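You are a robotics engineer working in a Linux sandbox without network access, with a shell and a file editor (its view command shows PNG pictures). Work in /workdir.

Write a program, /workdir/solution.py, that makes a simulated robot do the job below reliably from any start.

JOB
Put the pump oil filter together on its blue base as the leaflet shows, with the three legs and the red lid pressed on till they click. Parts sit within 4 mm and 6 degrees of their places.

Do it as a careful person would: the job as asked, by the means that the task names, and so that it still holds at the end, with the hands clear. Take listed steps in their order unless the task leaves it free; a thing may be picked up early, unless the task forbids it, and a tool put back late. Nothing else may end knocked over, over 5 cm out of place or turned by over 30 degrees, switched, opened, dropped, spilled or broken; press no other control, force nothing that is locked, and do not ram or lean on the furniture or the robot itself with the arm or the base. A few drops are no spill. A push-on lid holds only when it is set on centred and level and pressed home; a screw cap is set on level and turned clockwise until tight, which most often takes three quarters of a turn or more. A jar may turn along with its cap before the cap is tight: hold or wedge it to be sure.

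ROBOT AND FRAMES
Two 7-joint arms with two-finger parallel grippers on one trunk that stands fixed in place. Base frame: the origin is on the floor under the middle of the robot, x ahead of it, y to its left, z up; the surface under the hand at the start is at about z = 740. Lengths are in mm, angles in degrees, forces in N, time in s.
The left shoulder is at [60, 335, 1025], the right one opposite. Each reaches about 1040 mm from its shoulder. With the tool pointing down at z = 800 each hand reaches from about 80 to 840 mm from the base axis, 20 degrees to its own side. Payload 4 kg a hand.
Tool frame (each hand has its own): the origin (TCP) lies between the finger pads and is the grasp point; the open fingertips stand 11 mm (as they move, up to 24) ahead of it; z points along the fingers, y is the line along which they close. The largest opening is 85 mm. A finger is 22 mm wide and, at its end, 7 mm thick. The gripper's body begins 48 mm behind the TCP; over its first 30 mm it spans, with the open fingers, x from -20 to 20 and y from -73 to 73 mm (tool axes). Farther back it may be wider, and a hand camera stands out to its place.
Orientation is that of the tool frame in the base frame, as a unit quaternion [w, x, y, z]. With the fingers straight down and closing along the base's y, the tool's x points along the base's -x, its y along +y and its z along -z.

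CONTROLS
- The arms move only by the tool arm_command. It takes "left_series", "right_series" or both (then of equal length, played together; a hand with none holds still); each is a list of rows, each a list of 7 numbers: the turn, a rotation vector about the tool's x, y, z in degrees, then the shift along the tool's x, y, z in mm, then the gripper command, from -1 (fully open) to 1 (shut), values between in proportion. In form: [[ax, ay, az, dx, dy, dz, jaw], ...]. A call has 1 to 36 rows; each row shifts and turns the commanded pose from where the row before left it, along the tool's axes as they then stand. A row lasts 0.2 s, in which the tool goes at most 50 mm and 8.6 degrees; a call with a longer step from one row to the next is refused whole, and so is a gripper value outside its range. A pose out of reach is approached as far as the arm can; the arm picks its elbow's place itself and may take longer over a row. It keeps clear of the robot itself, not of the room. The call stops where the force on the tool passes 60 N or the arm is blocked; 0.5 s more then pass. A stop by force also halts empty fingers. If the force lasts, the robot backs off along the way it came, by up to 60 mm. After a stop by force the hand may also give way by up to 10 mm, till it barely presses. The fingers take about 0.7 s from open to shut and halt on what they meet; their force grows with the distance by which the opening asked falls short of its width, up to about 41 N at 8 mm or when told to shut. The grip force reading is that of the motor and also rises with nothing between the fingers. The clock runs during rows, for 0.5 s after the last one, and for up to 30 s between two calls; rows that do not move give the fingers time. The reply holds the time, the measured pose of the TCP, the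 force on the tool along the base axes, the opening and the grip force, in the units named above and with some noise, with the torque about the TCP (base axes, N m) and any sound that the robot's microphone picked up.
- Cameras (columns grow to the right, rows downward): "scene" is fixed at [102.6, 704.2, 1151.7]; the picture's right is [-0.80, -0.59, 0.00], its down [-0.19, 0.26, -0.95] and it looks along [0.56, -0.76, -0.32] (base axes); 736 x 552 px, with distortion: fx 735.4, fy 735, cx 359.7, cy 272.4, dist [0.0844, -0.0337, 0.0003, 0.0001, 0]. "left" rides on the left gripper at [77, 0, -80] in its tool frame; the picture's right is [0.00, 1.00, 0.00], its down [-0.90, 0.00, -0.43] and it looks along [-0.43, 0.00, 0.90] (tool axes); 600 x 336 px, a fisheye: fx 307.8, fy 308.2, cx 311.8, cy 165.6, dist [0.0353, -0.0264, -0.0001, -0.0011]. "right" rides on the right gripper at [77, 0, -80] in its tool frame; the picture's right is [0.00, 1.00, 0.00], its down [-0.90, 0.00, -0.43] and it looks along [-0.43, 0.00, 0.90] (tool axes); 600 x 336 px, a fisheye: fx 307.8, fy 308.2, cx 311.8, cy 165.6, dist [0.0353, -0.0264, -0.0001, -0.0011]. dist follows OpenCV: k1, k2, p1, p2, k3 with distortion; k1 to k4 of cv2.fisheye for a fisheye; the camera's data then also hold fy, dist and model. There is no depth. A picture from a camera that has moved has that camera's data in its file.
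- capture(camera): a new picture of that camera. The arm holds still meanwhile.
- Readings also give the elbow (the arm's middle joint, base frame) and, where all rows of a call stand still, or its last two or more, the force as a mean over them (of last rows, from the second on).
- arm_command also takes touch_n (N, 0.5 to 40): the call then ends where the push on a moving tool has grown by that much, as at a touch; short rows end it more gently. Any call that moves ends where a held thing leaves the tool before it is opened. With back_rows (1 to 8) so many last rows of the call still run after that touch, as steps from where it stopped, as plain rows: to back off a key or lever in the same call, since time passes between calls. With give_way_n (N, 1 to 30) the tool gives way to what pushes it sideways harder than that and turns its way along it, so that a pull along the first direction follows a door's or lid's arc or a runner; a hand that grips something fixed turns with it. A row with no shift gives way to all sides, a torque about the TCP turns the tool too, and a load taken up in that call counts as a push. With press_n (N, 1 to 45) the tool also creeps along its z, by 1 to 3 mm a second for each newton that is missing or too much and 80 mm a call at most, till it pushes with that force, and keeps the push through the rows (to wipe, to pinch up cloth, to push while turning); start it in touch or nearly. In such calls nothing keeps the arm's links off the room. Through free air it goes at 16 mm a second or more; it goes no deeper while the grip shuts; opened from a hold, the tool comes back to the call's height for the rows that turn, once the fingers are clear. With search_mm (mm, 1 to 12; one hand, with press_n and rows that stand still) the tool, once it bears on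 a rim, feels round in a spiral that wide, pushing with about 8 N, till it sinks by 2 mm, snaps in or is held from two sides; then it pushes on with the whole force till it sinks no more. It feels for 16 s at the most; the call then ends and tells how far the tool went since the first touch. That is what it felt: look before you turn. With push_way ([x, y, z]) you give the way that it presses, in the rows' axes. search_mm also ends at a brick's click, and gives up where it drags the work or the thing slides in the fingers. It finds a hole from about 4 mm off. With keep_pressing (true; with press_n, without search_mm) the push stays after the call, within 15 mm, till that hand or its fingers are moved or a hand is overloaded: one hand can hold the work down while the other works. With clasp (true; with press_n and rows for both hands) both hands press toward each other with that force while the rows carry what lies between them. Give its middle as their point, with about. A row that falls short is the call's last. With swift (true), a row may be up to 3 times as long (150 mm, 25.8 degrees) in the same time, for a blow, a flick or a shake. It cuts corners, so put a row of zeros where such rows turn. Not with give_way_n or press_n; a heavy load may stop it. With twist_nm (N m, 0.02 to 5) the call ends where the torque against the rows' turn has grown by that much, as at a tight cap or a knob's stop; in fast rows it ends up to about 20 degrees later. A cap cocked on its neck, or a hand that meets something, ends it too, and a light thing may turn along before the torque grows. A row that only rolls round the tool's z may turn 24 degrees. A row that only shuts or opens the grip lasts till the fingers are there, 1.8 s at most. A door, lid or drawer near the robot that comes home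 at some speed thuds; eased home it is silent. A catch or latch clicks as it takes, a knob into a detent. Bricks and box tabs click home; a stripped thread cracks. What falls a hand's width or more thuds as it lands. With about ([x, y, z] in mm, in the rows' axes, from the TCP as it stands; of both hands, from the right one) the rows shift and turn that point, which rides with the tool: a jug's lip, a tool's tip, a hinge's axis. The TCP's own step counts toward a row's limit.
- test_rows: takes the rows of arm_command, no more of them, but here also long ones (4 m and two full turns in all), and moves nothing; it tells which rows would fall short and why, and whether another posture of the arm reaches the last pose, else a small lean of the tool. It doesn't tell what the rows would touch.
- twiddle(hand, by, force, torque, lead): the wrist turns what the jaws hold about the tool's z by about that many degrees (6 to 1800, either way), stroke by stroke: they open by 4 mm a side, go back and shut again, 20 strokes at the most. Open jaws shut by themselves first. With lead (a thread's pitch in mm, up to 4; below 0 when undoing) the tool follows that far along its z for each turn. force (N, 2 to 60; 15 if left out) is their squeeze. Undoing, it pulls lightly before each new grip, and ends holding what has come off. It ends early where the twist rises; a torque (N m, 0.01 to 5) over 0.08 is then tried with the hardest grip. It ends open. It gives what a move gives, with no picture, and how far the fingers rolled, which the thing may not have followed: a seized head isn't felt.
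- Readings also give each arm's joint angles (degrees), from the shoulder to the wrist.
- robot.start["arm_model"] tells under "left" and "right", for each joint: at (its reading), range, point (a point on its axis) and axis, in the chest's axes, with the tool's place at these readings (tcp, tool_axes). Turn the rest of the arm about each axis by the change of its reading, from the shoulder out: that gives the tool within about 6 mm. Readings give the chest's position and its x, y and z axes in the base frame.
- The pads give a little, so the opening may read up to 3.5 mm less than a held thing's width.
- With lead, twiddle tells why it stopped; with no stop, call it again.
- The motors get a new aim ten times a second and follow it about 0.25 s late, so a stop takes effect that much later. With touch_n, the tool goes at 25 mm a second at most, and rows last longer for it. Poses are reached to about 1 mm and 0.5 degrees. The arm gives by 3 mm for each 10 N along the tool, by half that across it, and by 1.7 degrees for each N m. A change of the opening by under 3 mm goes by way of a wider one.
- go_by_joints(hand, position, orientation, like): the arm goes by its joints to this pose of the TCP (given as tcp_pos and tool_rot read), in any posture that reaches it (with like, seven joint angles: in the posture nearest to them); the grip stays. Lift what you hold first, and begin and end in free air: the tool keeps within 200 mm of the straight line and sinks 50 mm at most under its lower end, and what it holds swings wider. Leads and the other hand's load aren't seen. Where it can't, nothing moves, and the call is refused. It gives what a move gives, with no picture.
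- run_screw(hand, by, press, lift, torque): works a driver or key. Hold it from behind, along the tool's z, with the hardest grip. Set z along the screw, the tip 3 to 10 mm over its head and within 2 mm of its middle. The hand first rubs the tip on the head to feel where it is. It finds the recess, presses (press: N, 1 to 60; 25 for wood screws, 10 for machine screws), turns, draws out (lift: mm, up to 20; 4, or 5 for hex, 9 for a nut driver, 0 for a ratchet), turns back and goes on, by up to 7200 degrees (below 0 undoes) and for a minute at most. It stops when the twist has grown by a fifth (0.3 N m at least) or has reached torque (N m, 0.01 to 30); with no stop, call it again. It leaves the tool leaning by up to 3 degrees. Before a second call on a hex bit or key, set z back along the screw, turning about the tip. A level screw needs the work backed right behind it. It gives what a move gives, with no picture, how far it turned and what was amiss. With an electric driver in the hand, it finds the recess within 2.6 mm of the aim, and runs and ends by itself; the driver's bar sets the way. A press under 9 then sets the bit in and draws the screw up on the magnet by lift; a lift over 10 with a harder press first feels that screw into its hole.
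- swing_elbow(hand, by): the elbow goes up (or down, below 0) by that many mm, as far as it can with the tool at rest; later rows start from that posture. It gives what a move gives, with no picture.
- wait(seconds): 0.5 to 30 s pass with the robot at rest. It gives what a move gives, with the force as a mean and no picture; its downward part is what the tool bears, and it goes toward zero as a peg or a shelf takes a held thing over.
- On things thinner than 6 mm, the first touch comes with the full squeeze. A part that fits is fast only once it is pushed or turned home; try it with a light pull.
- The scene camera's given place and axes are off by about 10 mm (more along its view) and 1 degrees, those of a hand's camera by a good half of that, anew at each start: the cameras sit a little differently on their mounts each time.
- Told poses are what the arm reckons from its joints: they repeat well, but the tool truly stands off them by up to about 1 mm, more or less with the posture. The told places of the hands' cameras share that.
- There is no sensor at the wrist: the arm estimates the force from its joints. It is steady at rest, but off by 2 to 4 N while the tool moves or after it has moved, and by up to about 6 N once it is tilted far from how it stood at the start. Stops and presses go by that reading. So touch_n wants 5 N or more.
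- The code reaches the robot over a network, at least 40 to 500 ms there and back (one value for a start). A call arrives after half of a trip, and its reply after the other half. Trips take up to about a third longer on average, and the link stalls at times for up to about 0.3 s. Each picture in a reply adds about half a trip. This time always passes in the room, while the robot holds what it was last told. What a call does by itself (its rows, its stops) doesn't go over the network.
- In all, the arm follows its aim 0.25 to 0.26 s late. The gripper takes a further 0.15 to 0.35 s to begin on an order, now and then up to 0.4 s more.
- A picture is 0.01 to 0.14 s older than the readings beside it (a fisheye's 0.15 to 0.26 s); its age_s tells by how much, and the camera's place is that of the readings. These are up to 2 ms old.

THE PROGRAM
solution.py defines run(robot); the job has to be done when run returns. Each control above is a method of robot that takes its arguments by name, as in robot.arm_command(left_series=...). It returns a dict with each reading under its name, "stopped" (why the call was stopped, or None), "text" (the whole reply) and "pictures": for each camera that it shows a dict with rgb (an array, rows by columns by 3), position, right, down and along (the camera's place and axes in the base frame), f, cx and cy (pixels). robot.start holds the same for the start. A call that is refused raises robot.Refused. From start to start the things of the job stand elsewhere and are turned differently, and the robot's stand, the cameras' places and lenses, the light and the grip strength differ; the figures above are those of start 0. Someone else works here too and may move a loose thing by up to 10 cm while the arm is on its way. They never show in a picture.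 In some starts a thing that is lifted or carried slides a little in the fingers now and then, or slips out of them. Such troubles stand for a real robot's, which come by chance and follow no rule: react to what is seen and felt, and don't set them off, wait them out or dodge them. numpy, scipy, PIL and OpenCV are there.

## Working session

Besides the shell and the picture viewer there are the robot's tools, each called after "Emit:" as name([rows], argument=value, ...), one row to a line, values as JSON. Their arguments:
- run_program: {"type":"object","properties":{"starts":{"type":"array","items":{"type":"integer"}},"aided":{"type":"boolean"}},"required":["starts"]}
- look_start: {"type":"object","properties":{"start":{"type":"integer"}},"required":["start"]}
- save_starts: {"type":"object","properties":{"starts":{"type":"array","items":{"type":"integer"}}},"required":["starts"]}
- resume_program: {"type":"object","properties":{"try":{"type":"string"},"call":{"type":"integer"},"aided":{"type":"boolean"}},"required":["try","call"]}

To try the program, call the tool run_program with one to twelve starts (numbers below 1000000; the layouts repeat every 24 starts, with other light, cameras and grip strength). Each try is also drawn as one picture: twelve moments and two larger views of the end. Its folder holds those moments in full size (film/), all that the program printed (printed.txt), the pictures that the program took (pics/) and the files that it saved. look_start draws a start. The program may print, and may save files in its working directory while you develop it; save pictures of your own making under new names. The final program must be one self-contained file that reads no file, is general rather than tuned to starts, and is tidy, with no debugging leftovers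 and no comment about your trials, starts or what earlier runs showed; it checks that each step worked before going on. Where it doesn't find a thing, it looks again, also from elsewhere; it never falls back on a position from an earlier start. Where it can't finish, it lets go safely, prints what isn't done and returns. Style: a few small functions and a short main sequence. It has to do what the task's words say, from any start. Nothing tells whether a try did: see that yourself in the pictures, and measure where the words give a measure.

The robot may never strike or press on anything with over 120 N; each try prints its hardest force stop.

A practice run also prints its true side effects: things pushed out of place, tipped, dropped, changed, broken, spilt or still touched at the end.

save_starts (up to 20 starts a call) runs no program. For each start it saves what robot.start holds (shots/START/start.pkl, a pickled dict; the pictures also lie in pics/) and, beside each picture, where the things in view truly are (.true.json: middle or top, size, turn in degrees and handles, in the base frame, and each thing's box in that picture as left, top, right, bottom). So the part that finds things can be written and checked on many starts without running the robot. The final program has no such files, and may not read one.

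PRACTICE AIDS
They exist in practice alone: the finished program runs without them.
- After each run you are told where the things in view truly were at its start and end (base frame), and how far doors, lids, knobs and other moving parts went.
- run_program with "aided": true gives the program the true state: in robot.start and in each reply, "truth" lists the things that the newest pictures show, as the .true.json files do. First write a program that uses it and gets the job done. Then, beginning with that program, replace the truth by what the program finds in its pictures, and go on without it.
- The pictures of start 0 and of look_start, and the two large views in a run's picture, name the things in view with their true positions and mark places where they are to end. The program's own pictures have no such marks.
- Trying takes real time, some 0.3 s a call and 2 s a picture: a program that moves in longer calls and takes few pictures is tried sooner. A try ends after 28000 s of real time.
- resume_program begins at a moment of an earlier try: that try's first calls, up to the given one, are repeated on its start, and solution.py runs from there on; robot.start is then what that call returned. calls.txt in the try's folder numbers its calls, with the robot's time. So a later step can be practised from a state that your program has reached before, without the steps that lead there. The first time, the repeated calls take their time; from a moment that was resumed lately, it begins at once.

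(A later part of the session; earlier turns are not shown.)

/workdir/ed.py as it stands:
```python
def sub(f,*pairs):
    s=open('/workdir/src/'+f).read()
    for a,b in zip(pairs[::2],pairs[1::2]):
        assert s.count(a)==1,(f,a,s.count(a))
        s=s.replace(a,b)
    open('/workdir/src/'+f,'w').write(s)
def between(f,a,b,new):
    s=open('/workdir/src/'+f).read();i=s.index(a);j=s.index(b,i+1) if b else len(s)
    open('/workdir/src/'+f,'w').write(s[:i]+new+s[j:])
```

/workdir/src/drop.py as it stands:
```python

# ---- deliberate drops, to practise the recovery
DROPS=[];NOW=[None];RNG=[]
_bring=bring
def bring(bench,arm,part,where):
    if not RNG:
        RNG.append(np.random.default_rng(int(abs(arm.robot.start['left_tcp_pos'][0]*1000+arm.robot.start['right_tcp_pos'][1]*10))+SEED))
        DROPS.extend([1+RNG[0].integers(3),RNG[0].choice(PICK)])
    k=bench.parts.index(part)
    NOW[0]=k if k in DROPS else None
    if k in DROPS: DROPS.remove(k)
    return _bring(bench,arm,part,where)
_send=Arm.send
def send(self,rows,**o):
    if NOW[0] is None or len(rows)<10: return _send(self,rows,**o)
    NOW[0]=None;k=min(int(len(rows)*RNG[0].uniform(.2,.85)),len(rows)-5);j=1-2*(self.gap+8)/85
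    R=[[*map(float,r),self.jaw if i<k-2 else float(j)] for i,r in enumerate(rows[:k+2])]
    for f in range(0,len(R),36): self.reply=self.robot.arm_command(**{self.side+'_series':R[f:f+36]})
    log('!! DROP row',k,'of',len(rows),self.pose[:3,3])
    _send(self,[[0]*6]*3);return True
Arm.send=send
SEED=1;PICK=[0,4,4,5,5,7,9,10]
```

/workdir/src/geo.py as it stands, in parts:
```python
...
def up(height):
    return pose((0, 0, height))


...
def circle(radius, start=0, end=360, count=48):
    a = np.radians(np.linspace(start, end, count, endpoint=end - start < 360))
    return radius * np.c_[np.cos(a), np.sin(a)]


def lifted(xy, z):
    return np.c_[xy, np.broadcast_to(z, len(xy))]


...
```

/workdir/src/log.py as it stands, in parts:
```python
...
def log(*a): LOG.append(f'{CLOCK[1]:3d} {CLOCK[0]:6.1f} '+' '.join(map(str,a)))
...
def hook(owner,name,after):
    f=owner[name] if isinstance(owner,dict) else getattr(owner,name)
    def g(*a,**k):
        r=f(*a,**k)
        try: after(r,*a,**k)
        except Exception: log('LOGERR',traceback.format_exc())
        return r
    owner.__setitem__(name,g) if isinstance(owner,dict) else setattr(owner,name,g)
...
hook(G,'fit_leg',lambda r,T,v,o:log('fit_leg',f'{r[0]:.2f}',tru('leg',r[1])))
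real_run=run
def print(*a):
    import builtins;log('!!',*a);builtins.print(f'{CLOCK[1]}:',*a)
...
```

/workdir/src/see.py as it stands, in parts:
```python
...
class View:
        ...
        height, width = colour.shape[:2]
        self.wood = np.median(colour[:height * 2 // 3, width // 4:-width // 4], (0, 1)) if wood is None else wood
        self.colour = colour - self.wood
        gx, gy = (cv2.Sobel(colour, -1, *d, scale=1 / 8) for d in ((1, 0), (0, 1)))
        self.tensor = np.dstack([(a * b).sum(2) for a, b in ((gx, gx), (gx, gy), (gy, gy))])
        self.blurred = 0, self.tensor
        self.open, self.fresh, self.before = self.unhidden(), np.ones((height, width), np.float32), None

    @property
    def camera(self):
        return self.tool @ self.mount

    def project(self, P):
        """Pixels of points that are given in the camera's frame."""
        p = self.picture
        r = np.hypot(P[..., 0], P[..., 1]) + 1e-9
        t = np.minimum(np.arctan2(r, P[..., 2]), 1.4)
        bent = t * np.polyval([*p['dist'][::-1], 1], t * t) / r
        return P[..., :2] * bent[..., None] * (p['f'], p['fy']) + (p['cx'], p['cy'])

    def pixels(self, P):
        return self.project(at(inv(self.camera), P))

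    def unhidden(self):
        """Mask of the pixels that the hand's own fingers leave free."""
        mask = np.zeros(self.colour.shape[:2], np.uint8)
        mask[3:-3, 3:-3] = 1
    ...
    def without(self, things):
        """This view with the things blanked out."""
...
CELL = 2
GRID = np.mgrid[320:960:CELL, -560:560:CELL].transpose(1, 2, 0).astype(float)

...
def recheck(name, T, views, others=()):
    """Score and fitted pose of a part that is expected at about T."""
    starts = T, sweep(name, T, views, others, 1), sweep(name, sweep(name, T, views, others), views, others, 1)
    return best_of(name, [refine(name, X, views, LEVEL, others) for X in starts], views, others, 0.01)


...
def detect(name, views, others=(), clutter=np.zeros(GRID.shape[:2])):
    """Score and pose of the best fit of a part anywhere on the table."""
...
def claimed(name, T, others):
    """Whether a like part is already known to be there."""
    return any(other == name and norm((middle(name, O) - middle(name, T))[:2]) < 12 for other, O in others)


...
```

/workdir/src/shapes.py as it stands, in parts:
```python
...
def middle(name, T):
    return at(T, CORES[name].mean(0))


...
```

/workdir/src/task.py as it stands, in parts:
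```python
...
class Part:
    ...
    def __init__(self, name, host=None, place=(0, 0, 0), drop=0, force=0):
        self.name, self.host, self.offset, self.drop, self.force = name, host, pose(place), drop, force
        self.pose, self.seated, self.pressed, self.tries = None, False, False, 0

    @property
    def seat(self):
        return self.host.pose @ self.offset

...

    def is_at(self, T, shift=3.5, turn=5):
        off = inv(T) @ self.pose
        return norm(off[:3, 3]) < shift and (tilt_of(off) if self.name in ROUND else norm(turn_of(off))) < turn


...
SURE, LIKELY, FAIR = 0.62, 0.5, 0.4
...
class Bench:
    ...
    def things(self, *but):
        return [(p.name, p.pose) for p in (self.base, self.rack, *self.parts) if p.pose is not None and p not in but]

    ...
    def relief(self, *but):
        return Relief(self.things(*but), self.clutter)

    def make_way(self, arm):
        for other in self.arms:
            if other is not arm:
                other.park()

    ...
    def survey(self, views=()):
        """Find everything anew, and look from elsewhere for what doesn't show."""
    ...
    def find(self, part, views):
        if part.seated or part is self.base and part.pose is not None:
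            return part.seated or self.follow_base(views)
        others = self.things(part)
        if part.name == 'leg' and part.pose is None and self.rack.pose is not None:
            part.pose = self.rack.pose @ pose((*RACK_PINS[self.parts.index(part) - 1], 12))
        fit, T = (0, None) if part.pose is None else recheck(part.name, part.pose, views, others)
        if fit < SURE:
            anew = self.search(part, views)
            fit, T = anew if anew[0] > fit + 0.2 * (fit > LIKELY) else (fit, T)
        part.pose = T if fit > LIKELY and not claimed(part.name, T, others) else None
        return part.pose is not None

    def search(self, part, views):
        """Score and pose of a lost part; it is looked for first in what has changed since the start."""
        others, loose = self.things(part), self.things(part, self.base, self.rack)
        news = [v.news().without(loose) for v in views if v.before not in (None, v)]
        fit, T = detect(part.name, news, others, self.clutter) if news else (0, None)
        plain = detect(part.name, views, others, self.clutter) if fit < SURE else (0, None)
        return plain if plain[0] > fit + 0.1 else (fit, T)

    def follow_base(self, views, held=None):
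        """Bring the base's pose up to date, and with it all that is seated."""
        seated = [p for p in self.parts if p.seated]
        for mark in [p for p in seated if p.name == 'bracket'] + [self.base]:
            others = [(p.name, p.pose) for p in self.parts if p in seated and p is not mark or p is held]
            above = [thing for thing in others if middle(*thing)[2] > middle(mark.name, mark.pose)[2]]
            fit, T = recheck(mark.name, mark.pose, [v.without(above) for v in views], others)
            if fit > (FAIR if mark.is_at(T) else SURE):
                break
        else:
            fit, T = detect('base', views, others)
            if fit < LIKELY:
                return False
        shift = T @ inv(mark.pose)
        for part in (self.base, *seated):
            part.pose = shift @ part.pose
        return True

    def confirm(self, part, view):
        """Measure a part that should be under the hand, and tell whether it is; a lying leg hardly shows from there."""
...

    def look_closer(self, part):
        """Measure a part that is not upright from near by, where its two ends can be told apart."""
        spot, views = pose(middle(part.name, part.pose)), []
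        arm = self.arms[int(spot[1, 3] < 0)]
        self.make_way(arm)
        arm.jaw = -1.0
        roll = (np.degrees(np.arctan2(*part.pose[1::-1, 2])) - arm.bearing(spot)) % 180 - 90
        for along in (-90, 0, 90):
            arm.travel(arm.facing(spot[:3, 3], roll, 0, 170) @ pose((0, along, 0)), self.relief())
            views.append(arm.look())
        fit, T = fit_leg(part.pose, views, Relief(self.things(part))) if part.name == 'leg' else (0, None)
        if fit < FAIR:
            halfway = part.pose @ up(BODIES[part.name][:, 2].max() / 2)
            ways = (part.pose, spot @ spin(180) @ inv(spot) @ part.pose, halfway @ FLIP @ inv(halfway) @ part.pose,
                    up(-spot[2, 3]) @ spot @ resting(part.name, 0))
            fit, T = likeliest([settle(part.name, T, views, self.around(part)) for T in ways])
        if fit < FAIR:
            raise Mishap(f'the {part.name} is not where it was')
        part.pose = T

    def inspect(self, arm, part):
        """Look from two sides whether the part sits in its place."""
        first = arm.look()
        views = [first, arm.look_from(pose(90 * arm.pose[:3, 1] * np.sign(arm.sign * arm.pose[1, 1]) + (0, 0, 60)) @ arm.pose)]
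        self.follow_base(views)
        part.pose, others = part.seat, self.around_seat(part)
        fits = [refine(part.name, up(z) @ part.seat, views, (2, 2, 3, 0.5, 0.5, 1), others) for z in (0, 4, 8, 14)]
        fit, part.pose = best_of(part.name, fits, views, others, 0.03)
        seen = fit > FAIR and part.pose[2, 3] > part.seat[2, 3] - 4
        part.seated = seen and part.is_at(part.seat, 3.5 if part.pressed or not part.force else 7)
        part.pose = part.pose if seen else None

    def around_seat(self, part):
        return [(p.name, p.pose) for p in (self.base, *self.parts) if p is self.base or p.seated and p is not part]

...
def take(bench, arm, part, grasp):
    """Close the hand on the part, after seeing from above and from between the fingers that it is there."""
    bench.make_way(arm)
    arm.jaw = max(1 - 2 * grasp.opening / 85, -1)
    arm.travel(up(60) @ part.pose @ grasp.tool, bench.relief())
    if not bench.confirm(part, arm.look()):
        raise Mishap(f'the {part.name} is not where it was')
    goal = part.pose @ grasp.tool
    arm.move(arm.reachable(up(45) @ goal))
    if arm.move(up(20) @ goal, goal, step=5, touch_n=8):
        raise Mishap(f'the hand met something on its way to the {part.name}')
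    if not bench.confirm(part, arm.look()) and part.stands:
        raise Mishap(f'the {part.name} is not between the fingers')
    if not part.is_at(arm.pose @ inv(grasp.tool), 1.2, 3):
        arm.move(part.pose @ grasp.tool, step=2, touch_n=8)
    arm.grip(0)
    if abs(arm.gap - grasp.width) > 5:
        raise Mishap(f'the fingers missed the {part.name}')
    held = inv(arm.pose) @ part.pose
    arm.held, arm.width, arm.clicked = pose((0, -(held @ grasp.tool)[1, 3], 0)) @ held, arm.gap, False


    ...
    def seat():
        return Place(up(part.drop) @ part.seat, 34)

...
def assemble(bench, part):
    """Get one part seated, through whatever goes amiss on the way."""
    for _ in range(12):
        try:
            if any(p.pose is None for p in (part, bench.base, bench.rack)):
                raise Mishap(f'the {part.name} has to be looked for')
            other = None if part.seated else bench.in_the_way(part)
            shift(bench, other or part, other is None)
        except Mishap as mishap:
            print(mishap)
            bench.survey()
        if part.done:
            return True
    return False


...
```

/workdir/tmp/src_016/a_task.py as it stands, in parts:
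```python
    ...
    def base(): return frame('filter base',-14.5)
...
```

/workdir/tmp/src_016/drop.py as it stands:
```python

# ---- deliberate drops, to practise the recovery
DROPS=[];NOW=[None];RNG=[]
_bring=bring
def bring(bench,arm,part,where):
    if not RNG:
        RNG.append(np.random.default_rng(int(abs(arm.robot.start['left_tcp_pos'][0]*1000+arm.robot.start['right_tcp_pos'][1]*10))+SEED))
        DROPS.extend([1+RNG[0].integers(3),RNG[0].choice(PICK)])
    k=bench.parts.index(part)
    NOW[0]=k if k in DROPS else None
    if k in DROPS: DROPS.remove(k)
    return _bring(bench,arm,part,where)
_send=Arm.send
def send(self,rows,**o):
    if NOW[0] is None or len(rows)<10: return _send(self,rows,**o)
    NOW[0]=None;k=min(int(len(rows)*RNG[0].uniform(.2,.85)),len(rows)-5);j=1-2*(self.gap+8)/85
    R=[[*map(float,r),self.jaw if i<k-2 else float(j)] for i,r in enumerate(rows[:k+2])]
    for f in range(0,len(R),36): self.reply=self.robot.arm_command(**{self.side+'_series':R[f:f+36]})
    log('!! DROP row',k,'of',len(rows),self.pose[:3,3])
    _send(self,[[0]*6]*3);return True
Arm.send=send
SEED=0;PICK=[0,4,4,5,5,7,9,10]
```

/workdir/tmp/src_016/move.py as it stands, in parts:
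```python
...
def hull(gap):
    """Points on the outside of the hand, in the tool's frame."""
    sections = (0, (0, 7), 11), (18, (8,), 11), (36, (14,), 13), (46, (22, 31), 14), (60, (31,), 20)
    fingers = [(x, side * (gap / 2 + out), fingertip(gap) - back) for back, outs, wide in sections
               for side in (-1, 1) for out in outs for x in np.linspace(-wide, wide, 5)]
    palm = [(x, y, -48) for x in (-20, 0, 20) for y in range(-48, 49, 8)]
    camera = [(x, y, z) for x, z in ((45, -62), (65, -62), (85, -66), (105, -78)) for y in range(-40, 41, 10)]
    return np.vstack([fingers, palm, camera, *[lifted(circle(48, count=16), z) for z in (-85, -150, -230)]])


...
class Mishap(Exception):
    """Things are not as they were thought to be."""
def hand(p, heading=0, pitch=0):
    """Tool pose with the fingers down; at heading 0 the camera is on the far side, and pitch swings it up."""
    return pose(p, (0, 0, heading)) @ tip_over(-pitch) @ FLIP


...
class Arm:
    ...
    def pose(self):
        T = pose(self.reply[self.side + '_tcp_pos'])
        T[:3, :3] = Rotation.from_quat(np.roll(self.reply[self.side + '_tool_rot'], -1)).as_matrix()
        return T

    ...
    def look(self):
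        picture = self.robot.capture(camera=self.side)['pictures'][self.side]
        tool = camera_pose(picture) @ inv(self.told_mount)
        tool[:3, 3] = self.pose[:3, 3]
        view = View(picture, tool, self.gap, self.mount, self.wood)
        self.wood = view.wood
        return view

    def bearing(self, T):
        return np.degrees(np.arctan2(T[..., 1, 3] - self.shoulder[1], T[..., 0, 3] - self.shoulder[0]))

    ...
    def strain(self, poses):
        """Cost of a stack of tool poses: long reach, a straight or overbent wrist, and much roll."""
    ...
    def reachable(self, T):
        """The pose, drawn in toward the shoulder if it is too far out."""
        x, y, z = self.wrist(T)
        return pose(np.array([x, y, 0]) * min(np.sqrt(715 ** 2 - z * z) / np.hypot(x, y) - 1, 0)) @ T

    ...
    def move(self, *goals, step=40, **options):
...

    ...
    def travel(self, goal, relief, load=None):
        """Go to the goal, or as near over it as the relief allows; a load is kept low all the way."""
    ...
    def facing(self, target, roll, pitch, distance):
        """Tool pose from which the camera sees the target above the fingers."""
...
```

View /workdir/tmp/a.png

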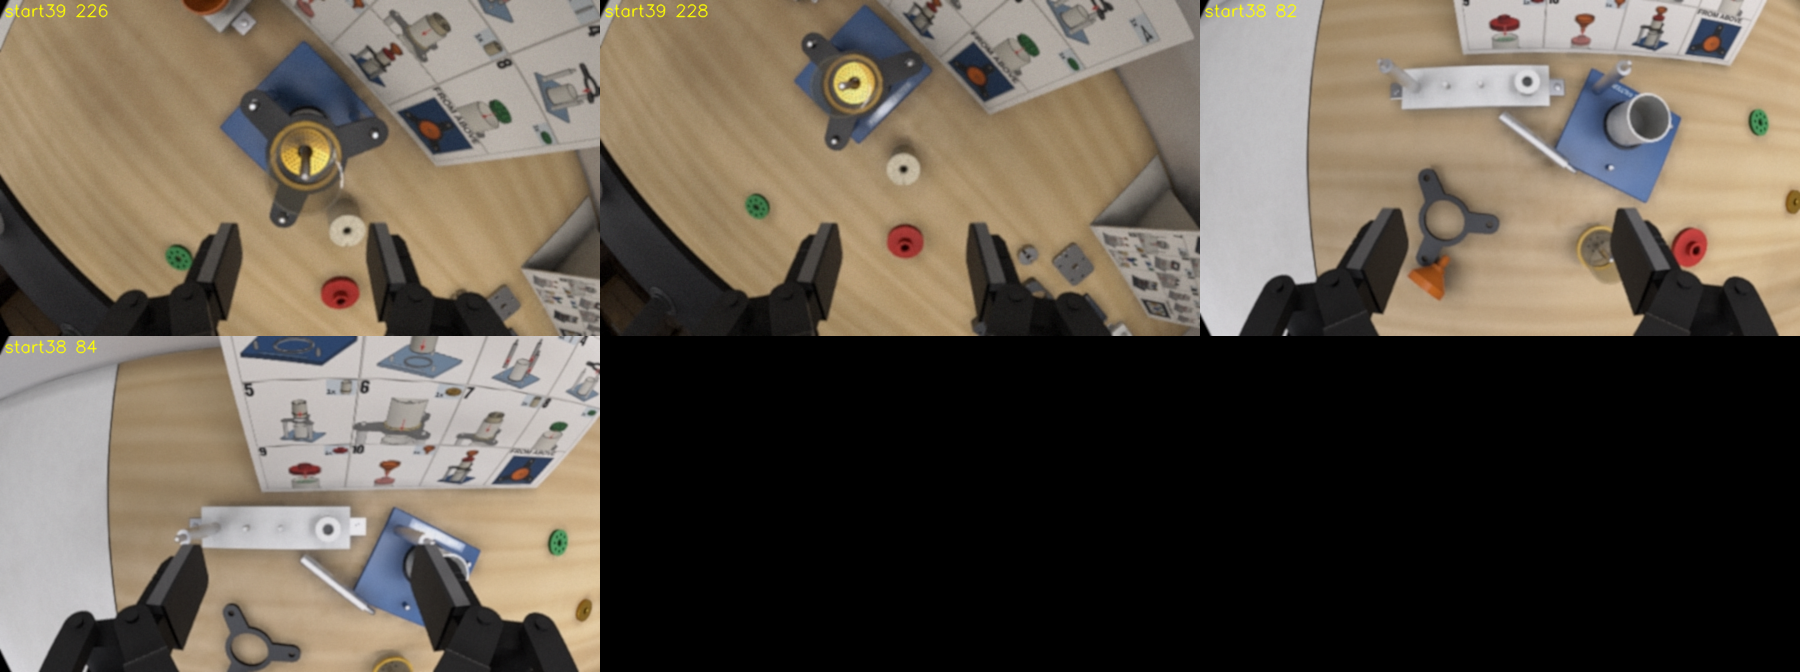

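```bash
cd /workdir && cat > e.py <<'EOF'
from ed import *
sub('see.py','np.mgrid[320:960:CELL','np.mgrid[180:960:CELL')
sub('move.py','*[lifted(circle(48, count=16), z) for z in (-85, -150, -230)]])','*[lifted(circle(50, count=22), z) for z in range(-82, -260, -14)]])')
between('task.py','    def search(self','    def follow_base','''    def search(self, part, views):
        """Score and pose of a lost part; it is looked for first in what has changed since the start."""
        others, loose = self.things(part), self.things(part, self.base, self.rack)
        news = [v.news().without(loose) for v in views if v.before not in (None, v)]
        fit, T = detect(part.name, news, others, self.clutter + part.not_at) if news else (0, None)
        if fit > FAIR:
            return max(fit, LIKELY + 0.01), T
        return detect(part.name, views, others, self.clutter + part.not_at)

''')
between('task.py','        fit, T = (0, None) if part.pose is None else recheck','    def search','''        fit, T = (0, None) if part.pose is None else recheck(part.name, part.pose, views, others)
        part.pose = T if fit > LIKELY and not claimed(part.name, T, others) else None
        if fit < SURE or part.pose is None:
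            better, T = self.search(part, views)
            part.pose = T if part.pose is None or better > fit + 0.2 else part.pose
        return part.pose is not None

''')
between('task.py','    def search(self','    def follow_base','''    def search(self, part, views):
        """Score and pose of a lost part; it is looked for first in what has changed since the start."""
        others, loose = self.things(part), self.things(part, self.base, self.rack)
        news = [v.news().without(loose) for v in views if v.before not in (None, v)]
        for looks, enough in ((news, FAIR), (views, LIKELY)):
            fit, T = detect(part.name, looks, others, self.clutter + part.not_at) if looks else (0, None)
            if fit > enough:
                return fit, T
        return 0, None

''')
between('task.py','    def look_closer','        fit, T = fit_leg','''    def close_ups(self, target, way):
        """Three looks from a row of places over the target, by the arm that gets there best."""
        rows = [(arm, np.array([arm.facing(target, (way - arm.bearing(pose(target))) % 180 - 90, pitch, 170) @ pose((0, along, 0))
                                for along in (-90, 0, 90)])) for arm in self.arms for pitch in (0, 25)]
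        arm, row = min(rows, key=lambda r: r[0].strain(r[1]).sum())
        self.make_way(arm)
        arm.jaw, views = -1.0, []
        for T in row:
            arm.travel(T, self.relief())
            views.append(arm.look())
        return views

    def look_closer(self, part):
        """Measure a part that is not upright from near by, where its two ends can be told apart."""
        spot = pose(middle(part.name, part.pose))
        views = self.close_ups(spot[:3, 3], np.degrees(np.arctan2(*part.pose[1::-1, 2])))
''')
sub('task.py','''        if fit < FAIR:
            raise Mishap(f'the {part.name} is not where it was')
        part.pose = T
''','''        if fit < FAIR:
            part.miss()
        part.pose = T
''','''    if not bench.confirm(part, arm.look()):
        raise Mishap(f'the {part.name} is not where it was')
    goal = part.pose @ grasp.tool
    arm.move(arm.reachable(up(45) @ goal))
    if arm.move(up(20) @ goal, goal, step=5, touch_n=8):
''','''    if not bench.confirm(part, arm.look()):
        part.miss()
    goal = part.pose @ grasp.tool
    if arm.move(arm.reachable(up(45) @ goal), up(20) @ goal, goal, step=5, touch_n=8):
''',
'''        self.pose, self.seated, self.pressed, self.tries = None, False, False, 0
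''','''        self.pose, self.seated, self.pressed, self.tries, self.misses = None, False, False, 0, []
''',
'''    def is_at(self''','''    @property
    def not_at(self):
        """Mask of the places where the part has twice been sought in vain."""
        return sum(norm(GRID - place, axis=2) < 50 for place in self.misses[-6:]) > 1

    def miss(self):
        self.misses.append(middle(self.name, self.pose)[:2])
        self.pose = None
        raise Mishap(f'the {self.name} is not where it was')

    def is_at(self''',
'3.5 if part.pressed or not part.force else 7','7 if part.drop or part.force and not part.pressed else 3.5',
'''    def around_seat(self''','''    def look_at_seat(self, part):
        """See whether a part that shows nowhere else has got into its place."""
        arm = self.arms[int(part.seat[1, 3] < 0)]
        self.make_way(arm)
        arm.travel(hand(part.seat[:3, 3] + (0, 0, 120)), self.relief())
        self.inspect(arm, part)

    def around_seat(self''',
'''            bench.survey()
        if part.done''','''            bench.survey()
            if part.pose is None and bench.base.pose is not None:
                bench.look_at_seat(part)
        if part.done''')
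EOF
python e.py; sed -n '/^def shift/,$p' src/task.py
```

```text
def shift(bench, part, to_seat):
    """Carry a part once: to its seat, or else to a place on the way there or out of the way."""
    def seat():
        return Place(up(part.drop) @ part.seat, 34)

    part.tries += 1
    if not part.stands and not part.seated:
        bench.look_closer(part)
    goal = seat() if to_seat else None
    arm, grasp, part.pose, place = plan(bench, part, goal)
    start, home = Place(part.pose, 54), place is goal
    try:
        take(bench, arm, part, grasp)
        if not (part.seated or put(bench, arm, part, seat if home else lambda: place, not (home and part.drop))):
            put(bench, arm, part, lambda: start)
            raise Mishap(f'the {part.name} did not go into its place')
        if home and part.force:
            if not arm.clicked:
                arm.move(up(-20) @ arm.pose, step=2, touch_n=part.force)
            part.pressed = arm.clicked or part.seated
    finally:
        arm.grip(max(grasp.width + 12, arm.gap))
        arm.rise(70)
        if home and norm((arm.pose @ inv(grasp.tool) - part.seat)[:2, 3]) < 40:
            bench.inspect(arm, part)


def assemble(bench, part):
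    """Get one part seated, through whatever goes amiss on the way."""
    for _ in range(12):
        try:
            if any(p.pose is None for p in (part, bench.base, bench.rack)):
                raise Mishap(f'the {part.name} has to be looked for')
            other = None if part.seated else bench.in_the_way(part)
            shift(bench, other or part, other is None)
        except Mishap as mishap:
            print(mishap)
            bench.survey()
            if part.pose is None and bench.base.pose is not None:
                bench.look_at_seat(part)
        if part.done:
            return True
    return False


def run(robot):
    bench = Bench(robot)
    try:
        bench.survey([view for arm in bench.arms for view in bench.calibrate(arm)])
        all(assemble(bench, part) for part in bench.parts)
    except Mishap as mishap:
        print(mishap)
    bench.make_way(None)
    undone = [part.name for part in bench.parts if not part.done]
    print('Not done: ' + ', '.join(undone) if undone else 'The filter is put together.')
```

```bash
cd /workdir && cat > e.py <<'EOF'
from ed import *
sub('task.py','self.misses[-6:]','self.misses','''        self.pose = None
        raise''','''        self.pose, self.seated = None, False
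        raise''','''                return fit, T
        return 0, None
''','''                return fit, T
        part.misses.clear()
        return 0, None
''','''    except Mishap as mishap:
        print(mishap)
    bench.make_way(None)''','''    except (Mishap, robot.Refused) as mishap:
        print(mishap)
    bench.make_way(None)''')
EOF
python e.py; export OMP_NUM_THREADS=1; python t20.py 25 37 2>&1 | tail; python - <<'EOF'
s=open('src/log.py').read()
s=s.replace("real_run=run","hook(G,'best_of',lambda r,n,*a,**k:traceback.extract_stack()[-3].name=='inspect' and log('seatfit',n,f'{r[0]:.2f}'))\nreal_run=run")
open('src/log.py','w').write(s)
EOF
sed -i 's/^SEED=1/SEED=2/' src/drop.py;./build.sh drop
```

```text
25 leg 1 0.67    1 t 89 left [24.    0.   11.83] 22 pick cost 201 lean 30 to [439.27 -29.17 748.  ] 19s None
37 cup 0 0.67    3 t 93 right [-10.5    0.    75.63] 76 pick cost 6 lean 45 to [ 632.05 -209.6   740.  ] 1s None
1273 solution.py
```

Emit:
run_program(starts=[30,38,31,32,34,36,40,41], aided=true)

```text
start 30: the program ran to its end; ended at 784 s after 357 calls; force stops 0; side effects: none; picture: runs/018_start30/film.png
truly, at the start (base frame, mm): filter base middle [669.0, -43.0, 753.0], turned -20.0 degrees; catch beaker middle [666.0, 396.0, 779.0], turned -151.0 degrees; cup bracket middle [522.0, 139.0, 744.0], turned 80.0 degrees; filter cup middle [651.0, -205.0, 783.0], turned 57.0 degrees; brass strainer middle [515.0, -77.0, 745.0], turned -21.0 degrees; paper cartridge middle [502.0, 13.0, 766.0], turned -169.0 degrees; spreader disc middle [501.0, -157.0, 745.0], turned -157.0 degrees; oil funnel middle [475.0, 120.0, 768.0], turned -23.0 degrees; stand leg middle [731.0, 280.0, 813.0], turned 90.0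 degrees; stand leg middle [731.0, 235.0, 813.0], turned 90.0 degrees; stand leg middle [731.0, 190.0, 813.0], turned 90.0 degrees; filter lid middle [418.0, -59.0, 754.0], turned 92.0 degrees; tall rotor middle [576.0, -450.0, 752.0], turned -90.0 degrees; short rotor middle [676.0, -450.0, 748.0], turned -90.0 degrees; tall stator middle [526.0, -550.0, 752.0], turned -90.0 degrees; short stator middle [626.0, -550.0, 748.0], turned -90.0 degrees
truly, at the end (base frame, mm): filter base middle [669.0, -43.0, 753.0], turned -20.0 degrees; catch beaker middle [665.0, -57.0, 790.0], turned 4.0 degrees; cup bracket middle [671.0, -40.0, 861.0], turned -20.0 degrees; filter cup middle [665.0, -56.0, 886.0], turned 53.0 degrees; paper cartridge middle [665.0, -55.0, 883.0], turned -173.0 degrees; spreader disc middle [665.0, -56.0, 914.0], turned -155.0 degrees; oil funnel middle [666.0, -56.0, 957.0], turned -20.0 degrees; stand leg middle [603.0, -63.0, 812.0], turned 47.0 degrees; stand leg middle [685.0, 1.0, 812.0], turned 51.0 degrees; stand leg middle [708.0, -100.0, 812.0], turned 31.0 degrees; filter lid middle [665.0, -56.0, 934.0], turned 120.0 degrees; tall stator middle [526.0, -550.0, 752.0], turned -90.0 degrees; tall rotor middle [576.0, -450.0, 752.0], turned -90.0 degrees; short stator middle [626.0, -550.0, 748.0], turned -90.0 degrees; short rotor middle [676.0, -450.0, 748.0], turned -90.0 degrees; end cover middle [521.0, -710.0, 749.0], turned -90.0 degrees
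44: the beaker slipped out
135: the leg slipped out
192: the funnel slipped out
319: the funnel is not where it was
357: The filter is put together.

start 38: the program ran to its end; ended at 748 s after 310 calls; force stops 0; side effects: none; picture: runs/018_start38/film.png
truly, at the start (base frame, mm): filter base middle [665.0, 52.0, 753.0], turned 64.0 degrees; catch beaker middle [739.0, 446.0, 779.0], turned 94.0 degrees; cup bracket middle [550.0, 274.0, 744.0], turned 176.0 degrees; filter cup middle [517.0, 86.0, 783.0], turned 104.0 degrees; brass strainer middle [557.0, -316.0, 745.0], turned -131.0 degrees; paper cartridge middle [402.0, -135.0, 766.0], turned -167.0 degrees; spreader disc middle [695.0, -210.0, 745.0], turned -138.0 degrees; oil funnel middle [480.0, 305.0, 757.0], turned 45.0 degrees; stand leg middle [731.0, 330.0, 813.0], turned 90.0 degrees; stand leg middle [731.0, 285.0, 813.0], turned 90.0 degrees; stand leg middle [731.0, 240.0, 813.0], turned 90.0 degrees; filter lid middle [502.0, -66.0, 754.0], turned -107.0 degrees; tall rotor middle [576.0, -400.0, 752.0], turned -90.0 degrees
truly, at the end (base frame, mm): filter base middle [665.0, 52.0, 753.0], turned 64.0 degrees; catch beaker middle [679.0, 46.0, 790.0], turned 84.0 degrees; cup bracket middle [663.0, 53.0, 861.0], turned 64.0 degrees; filter cup middle [680.0, 46.0, 886.0], turned 107.0 degrees; brass strainer middle [681.0, 45.0, 852.0], turned -136.0 degrees; paper cartridge middle [680.0, 47.0, 883.0], turned -168.0 degrees; spreader disc middle [680.0, 47.0, 914.0], turned -134.0 degrees; oil funnel middle [681.0, 46.0, 957.0], turned -55.0 degrees; stand leg middle [678.0, -16.0, 812.0], turned 80.0 degrees; stand leg middle [623.0, 73.0, 812.0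], turned 86.0 degrees; stand leg middle [726.0, 85.0, 812.0], turned 87.0 degrees; filter lid middle [680.0, 46.0, 934.0], turned -115.0 degrees; tall stator middle [526.0, -500.0, 752.0], turned -90.0 degrees; tall rotor middle [576.0, -400.0, 752.0], turned -90.0 degrees; short stator middle [626.0, -500.0, 748.0], turned -90.0 degrees; end cover middle [521.0, -660.0, 749.0], turned -90.0 degrees
75: the leg slipped out
137: the funnel slipped out
271: the funnel did not go into its place
310: The filter is put together.

start 31: the program ran to its end; ended at 765 s after 299 calls; force stops 0; side effects: none; picture: runs/018_start31/film.png
truly, at the start (base frame, mm): filter base middle [437.0, -11.0, 753.0], turned 89.0 degrees; catch beaker middle [674.0, 282.0, 779.0], turned -12.0 degrees; cup bracket middle [440.0, 206.0, 744.0], turned 83.0 degrees; filter cup middle [664.0, -290.0, 783.0], turned 180.0 degrees; brass strainer middle [635.0, -189.0, 745.0], turned -38.0 degrees; paper cartridge middle [665.0, 29.0, 766.0], turned 169.0 degrees; spreader disc middle [652.0, 161.0, 745.0], turned -49.0 degrees; oil funnel middle [577.0, 286.0, 768.0], turned 102.0 degrees; stand leg middle [731.0, 330.0, 813.0], turned 90.0 degrees; stand leg middle [731.0, 285.0, 813.0], turned 90.0 degrees; stand leg middle [731.0, 240.0, 813.0], turned 90.0 degrees; filter lid middle [580.0, -66.0, 754.0], turned 137.0 degrees; tall rotor middle [576.0, -400.0, 752.0], turned -90.0 degrees; short rotor middle [676.0, -400.0, 748.0], turned -90.0 degrees; tall stator middle [526.0, -500.0, 752.0], turned -90.0 degrees; filter leaflet middle [872.0, 33.0, 873.0], turned -89.0 degrees
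truly, at the end (base frame, mm): filter base middle [437.0, -11.0, 753.0], turned 89.0 degrees; catch beaker middle [453.0, -11.0, 790.0], turned -23.0 degrees; cup bracket middle [435.0, -12.0, 861.0], turned 89.0 degrees; filter cup middle [454.0, -12.0, 886.0], turned -174.0 degrees; brass strainer middle [454.0, -13.0, 852.0], turned -37.0 degrees; paper cartridge middle [455.0, -12.0, 883.0], turned 156.0 degrees; spreader disc middle [453.0, -13.0, 914.0], turned -57.0 degrees; oil funnel middle [454.0, -12.0, 957.0], turned 104.0 degrees; stand leg middle [477.0, -68.0, 812.0], turned -179.0 degrees; stand leg middle [390.0, -10.0, 812.0], turned 80.0 degrees; stand leg middle [479.0, 43.0, 812.0], turned 98.0 degrees; filter lid middle [454.0, -12.0, 934.0], turned 136.0 degrees; tall stator middle [526.0, -500.0, 752.0], turned -90.0 degrees; tall rotor middle [576.0, -400.0, 752.0], turned -90.0 degrees; short stator middle [626.0, -500.0, 748.0], turned -90.0 degrees; end cover middle [521.0, -660.0, 749.0], turned -90.0 degrees
93: the leg slipped out
169: the cup slipped out
206: the strainer is not between the fingers
299: The filter is put together.

start 32: the program ran to its end; ended at 882 s after 386 calls; force stops 0; side effects: none; picture: runs/018_start32/film.png
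truly, at the start (base frame, mm): filter base middle [652.0, -1.0, 753.0], turned 105.0 degrees; catch beaker middle [579.0, 298.0, 779.0], turned 127.0 degrees; cup bracket middle [401.0, 122.0, 744.0], turned 41.0 degrees; filter cup middle [367.0, -52.0, 783.0], turned 48.0 degrees; brass strainer middle [514.0, -73.0, 745.0], turned 1.0 degrees; paper cartridge middle [578.0, 148.0, 766.0], turned -7.0 degrees; spreader disc middle [495.0, -188.0, 745.0], turned 19.0 degrees; oil funnel middle [451.0, 53.0, 768.0], turned 69.0 degrees; stand leg middle [731.0, 380.0, 813.0], turned 90.0 degrees; stand leg middle [731.0, 335.0, 813.0], turned 90.0 degrees; stand leg middle [731.0, 290.0, 813.0], turned 90.0 degrees; filter lid middle [642.0, -267.0, 754.0], turned 175.0 degrees; tall rotor middle [576.0, -350.0, 752.0], turned -90.0 degrees; short rotor middle [676.0, -350.0, 748.0], turned -90.0 degrees; tall stator middle [526.0, -450.0, 752.0], turned -90.0 degrees; short stator middle [626.0, -450.0, 748.0], turned -90.0 degrees
truly, at the end (base frame, mm): filter base middle [652.0, -1.0, 753.0], turned 105.0 degrees; catch beaker middle [667.0, 2.0, 790.0], turned 128.0 degrees; cup bracket middle [650.0, -2.0, 861.0], turned 105.0 degrees; filter cup middle [668.0, 3.0, 886.0], turned 45.0 degrees; paper cartridge middle [669.0, 3.0, 883.0], turned -158.0 degrees; oil funnel middle [669.0, 3.0, 957.0], turned 76.0 degrees; stand leg middle [706.0, -45.0, 812.0], turned 85.0 degrees; stand leg middle [606.0, -13.0, 812.0], turned 84.0 degrees; stand leg middle [677.0, 63.0, 812.0], turned -172.0 degrees; filter lid middle [668.0, 3.0, 934.0], turned -125.0 degrees; tall stator middle [526.0, -450.0, 752.0], turned -90.0 degrees; tall rotor middle [576.0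, -350.0, 752.0], turned -90.0 degrees; end cover middle [521.0, -610.0, 749.0], turned -90.0 degrees; short stator middle [626.0, -450.0, 748.0], turned -90.0 degrees; short rotor middle [676.0, -350.0, 748.0], turned -90.0 degrees; middle plate middle [726.0, -450.0, 745.0], turned -90.0 degrees
59: the leg slipped out
238: the cartridge slipped out
264: the cartridge is not where it was
303: the cartridge is not where it was
386: The filter is put together.

start 34: the program ran to its end; ended at 994 s after 385 calls; force stops 0; side effects: none; picture: runs/018_start34/film.png
truly, at the start (base frame, mm): filter base middle [647.0, 21.0, 753.0], turned -91.0 degrees; catch beaker middle [545.0, 427.0, 779.0], turned -180.0 degrees; cup bracket middle [593.0, 217.0, 744.0], turned 151.0 degrees; filter cup middle [714.0, -130.0, 783.0], turned -44.0 degrees; brass strainer middle [531.0, -324.0, 745.0], turned 102.0 degrees; paper cartridge middle [550.0, -103.0, 766.0], turned 169.0 degrees; spreader disc middle [440.0, -8.0, 745.0], turned 28.0 degrees; oil funnel middle [598.0, 233.0, 761.0], turned 139.0 degrees; stand leg middle [731.0, 330.0, 813.0], turned 90.0 degrees; stand leg middle [731.0, 285.0, 813.0], turned 90.0 degrees; stand leg middle [731.0, 240.0, 813.0], turned 90.0 degrees; filter lid middle [524.0, 89.0, 754.0], turned 89.0 degrees; tall rotor middle [576.0, -400.0, 752.0], turned -90.0 degrees; short rotor middle [676.0, -400.0, 748.0], turned -90.0 degrees; tall stator middle [526.0, -500.0, 752.0], turned -90.0 degrees
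truly, at the end (base frame, mm): filter base middle [648.0, 21.0, 753.0], turned -91.0 degrees; catch beaker middle [633.0, 21.0, 790.0], turned -176.0 degrees; cup bracket middle [651.0, 21.0, 861.0], turned -91.0 degrees; filter cup middle [634.0, 21.0, 886.0], turned -19.0 degrees; paper cartridge middle [634.0, 20.0, 883.0], turned 167.0 degrees; spreader disc middle [635.0, 20.0, 914.0], turned 22.0 degrees; oil funnel middle [635.0, 20.0, 957.0], turned 105.0 degrees; stand leg middle [607.0, 77.0, 812.0], turned 44.0 degrees; stand leg middle [695.0, 20.0, 812.0], turned 42.0 degrees; stand leg middle [606.0, -35.0, 812.0], turned 87.0 degrees; filter lid middle [634.0, 21.0, 934.0], turned 87.0 degrees; tall stator middle [526.0, -500.0, 752.0], turned -90.0 degrees; tall rotor middle [576.0, -400.0, 752.0], turned -90.0 degrees; short stator middle [626.0, -500.0, 748.0], turned -90.0 degrees; end cover middle [521.0, -660.0, 749.0], turned -90.0 degrees; short rotor middle [676.0, -400.0, 748.0], turned -90.0 degrees
94: the leg slipped out
170: the bracket slipped out
235: the bracket is not where it was
385: The filter is put together.

start 36: the program ran to its end; ended at 1175 s after 593 calls; force stops 0; side effects: none; picture: runs/018_start36/film.png
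truly, at the start (base frame, mm): filter base middle [654.0, 66.0, 753.0], turned -15.0 degrees; catch beaker middle [803.0, 385.0, 779.0], turned 21.0 degrees; cup bracket middle [417.0, 38.0, 744.0], turned -173.0 degrees; filter cup middle [675.0, -160.0, 783.0], turned 8.0 degrees; brass strainer middle [491.0, -75.0, 745.0], turned -59.0 degrees; paper cartridge middle [585.0, -90.0, 766.0], turned -18.0 degrees; spreader disc middle [392.0, -200.0, 745.0], turned 62.0 degrees; oil funnel middle [477.0, 177.0, 768.0], turned 173.0 degrees; stand leg middle [731.0, 330.0, 813.0], turned 90.0 degrees; stand leg middle [731.0, 285.0, 813.0], turned 90.0 degrees; stand leg middle [731.0, 240.0, 813.0], turned 90.0 degrees; filter lid middle [661.0, -267.0, 754.0], turned 5.0 degrees; tall rotor middle [576.0, -400.0, 752.0], turned -90.0 degrees; short rotor middle [676.0, -400.0, 748.0], turned -90.0 degrees; tall stator middle [526.0, -500.0, 752.0], turned -90.0 degrees; short stator middle [626.0, -500.0, 748.0], turned -90.0 degrees
truly, at the end (base frame, mm): filter base middle [654.0, 66.0, 753.0], turned -15.0 degrees; catch beaker middle [651.0, 51.0, 790.0], turned 24.0 degrees; cup bracket middle [655.0, 69.0, 861.0], turned -15.0 degrees; filter cup middle [651.0, 52.0, 886.0], turned 17.0 degrees; brass strainer middle [651.0, 52.0, 852.0], turned -67.0 degrees; paper cartridge middle [651.0, 52.0, 883.0], turned -35.0 degrees; spreader disc middle [650.0, 51.0, 914.0], turned 105.0 degrees; oil funnel middle [577.0, 388.0, 757.0], turned 73.0 degrees; stand leg middle [589.0, 40.0, 812.0], turned 92.0 degrees; stand leg middle [666.0, 111.0, 812.0], turned 107.0 degrees; stand leg middle [698.0, 12.0, 812.0], turned 42.0 degrees; filter lid middle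 [651.0, 52.0, 934.0], turned 9.0 degrees; tall stator middle [526.0, -500.0, 752.0], turned -90.0 degrees; tall rotor middle [576.0, -400.0, 752.0], turned -90.0 degrees; short stator middle [626.0, -500.0, 748.0], turned -90.0 degrees; end cover middle [521.0, -660.0, 749.0], turned -90.0 degrees
38: the beaker is not where it was
94: the leg slipped out
261: the funnel slipped out
283: the funnel is not where it was
305: the funnel is not where it was
347: the funnel is not where it was
369: the funnel is not where it was
409: the funnel has to be looked for
431: the funnel is not where it was
453: the funnel is not where it was
493: the funnel has to be looked for
515: the funnel is not where it was
537: the funnel is not where it was
577: the funnel has to be looked for
593: Not done: funnel

start 40: the program ran to its end; ended at 735 s after 325 calls; force stops 0; side effects: none; picture: runs/018_start40/film.png
truly, at the start (base frame, mm): filter base middle [649.0, -96.0, 753.0], turned 5.0 degrees; catch beaker middle [593.0, 272.0, 779.0], turned 74.0 degrees; cup bracket middle [470.0, 43.0, 744.0], turned 89.0 degrees; filter cup middle [726.0, -335.0, 783.0], turned 153.0 degrees; brass strainer middle [426.0, -128.0, 745.0], turned -59.0 degrees; paper cartridge middle [365.0, -255.0, 766.0], turned -126.0 degrees; spreader disc middle [638.0, -257.0, 745.0], turned -27.0 degrees; oil funnel middle [621.0, 116.0, 768.0], turned 136.0 degrees; stand leg middle [731.0, 230.0, 813.0], turned 90.0 degrees; stand leg middle [731.0, 185.0, 813.0], turned 90.0 degrees; stand leg middle [731.0, 140.0, 813.0], turned 90.0 degrees; filter lid middle [526.0, -255.0, 754.0], turned -179.0 degrees; tall rotor middle [576.0, -500.0, 752.0], turned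 -90.0 degrees; tall stator middle [526.0, -600.0, 752.0], turned -90.0 degrees; short rotor middle [676.0, -500.0, 748.0], turned -90.0 degrees; short stator middle [626.0, -600.0, 748.0], turned -90.0 degrees
truly, at the end (base frame, mm): filter base middle [649.0, -96.0, 753.0], turned 4.0 degrees; catch beaker middle [651.0, -112.0, 790.0], turned 59.0 degrees; cup bracket middle [649.0, -94.0, 861.0], turned 4.0 degrees; filter cup middle [650.0, -113.0, 886.0], turned 151.0 degrees; paper cartridge middle [650.0, -112.0, 883.0], turned -134.0 degrees; oil funnel middle [650.0, -113.0, 957.0], turned -71.0 degrees; stand leg middle [597.0, -141.0, 812.0], turned 93.0 degrees; stand leg middle [646.0, -49.0, 812.0], turned 101.0 degrees; stand leg middle [708.0, -133.0, 812.0], turned 62.0 degrees; tall rotor middle [576.0, -500.0, 752.0], turned -90.0 degrees; tall stator middle [526.0, -600.0, 752.0], turned -90.0 degrees; short stator middle [626.0, -600.0, 748.0], turned -90.0 degrees; short rotor middle [676.0, -500.0, 748.0], turned -90.0 degrees; end cover middle [521.0, -760.0, 749.0], turned -90.0 degrees
71: the leg slipped out
130: the leg slipped out
168: the bracket slipped out
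222: the strainer slipped out
325: The filter is put together.

start 41: the program ran to its end; ended at 705 s after 314 calls; force stops 0; side effects: none; picture: runs/018_start41/film.png
truly, at the start (base frame, mm): filter base middle [601.0, 26.0, 753.0], turned 180.0 degrees; catch beaker middle [724.0, 389.0, 779.0], turned -128.0 degrees; cup bracket middle [577.0, 191.0, 744.0], turned 167.0 degrees; filter cup middle [664.0, -118.0, 783.0], turned -84.0 degrees; brass strainer middle [616.0, -268.0, 745.0], turned 133.0 degrees; paper cartridge middle [433.0, -272.0, 766.0], turned 19.0 degrees; spreader disc middle [699.0, -248.0, 745.0], turned 56.0 degrees; oil funnel middle [440.0, 143.0, 768.0], turned -122.0 degrees; stand leg middle [731.0, 280.0, 813.0], turned 90.0 degrees; stand leg middle [731.0, 235.0, 813.0], turned 90.0 degrees; stand leg middle [731.0, 190.0, 813.0], turned 90.0 degrees; filter lid middle [433.0, -77.0, 754.0], turned -151.0 degrees
truly, at the end (base frame, mm): filter base middle [601.0, 26.0, 753.0], turned 180.0 degrees; catch beaker middle [601.0, 41.0, 790.0], turned -130.0 degrees; cup bracket middle [601.0, 23.0, 861.0], turned 180.0 degrees; filter cup middle [602.0, 41.0, 886.0], turned -59.0 degrees; brass strainer middle [602.0, 41.0, 852.0], turned 178.0 degrees; paper cartridge middle [602.0, 41.0, 883.0], turned 28.0 degrees; spreader disc middle [602.0, 41.0, 914.0], turned 62.0 degrees; oil funnel middle [602.0, 42.0, 957.0], turned -129.0 degrees; stand leg middle [657.0, 67.0, 812.0], turned -37.0 degrees; stand leg middle [600.0, -21.0, 812.0], turned 68.0 degrees; stand leg middle [545.0, 68.0, 812.0], turned 90.0 degrees; filter lid middle [602.0, 41.0, 934.0], turned -143.0 degrees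; tall stator middle [526.0, -550.0, 752.0], turned -90.0 degrees; tall rotor middle [576.0, -450.0, 752.0], turned -90.0 degrees; short stator middle [626.0, -550.0, 748.0], turned -90.0 degrees; short rotor middle [676.0, -450.0, 748.0], turned -90.0 degrees
92: the leg slipped out
177: the cup is not where it was
232: the cartridge slipped out
314: The filter is put together.
```

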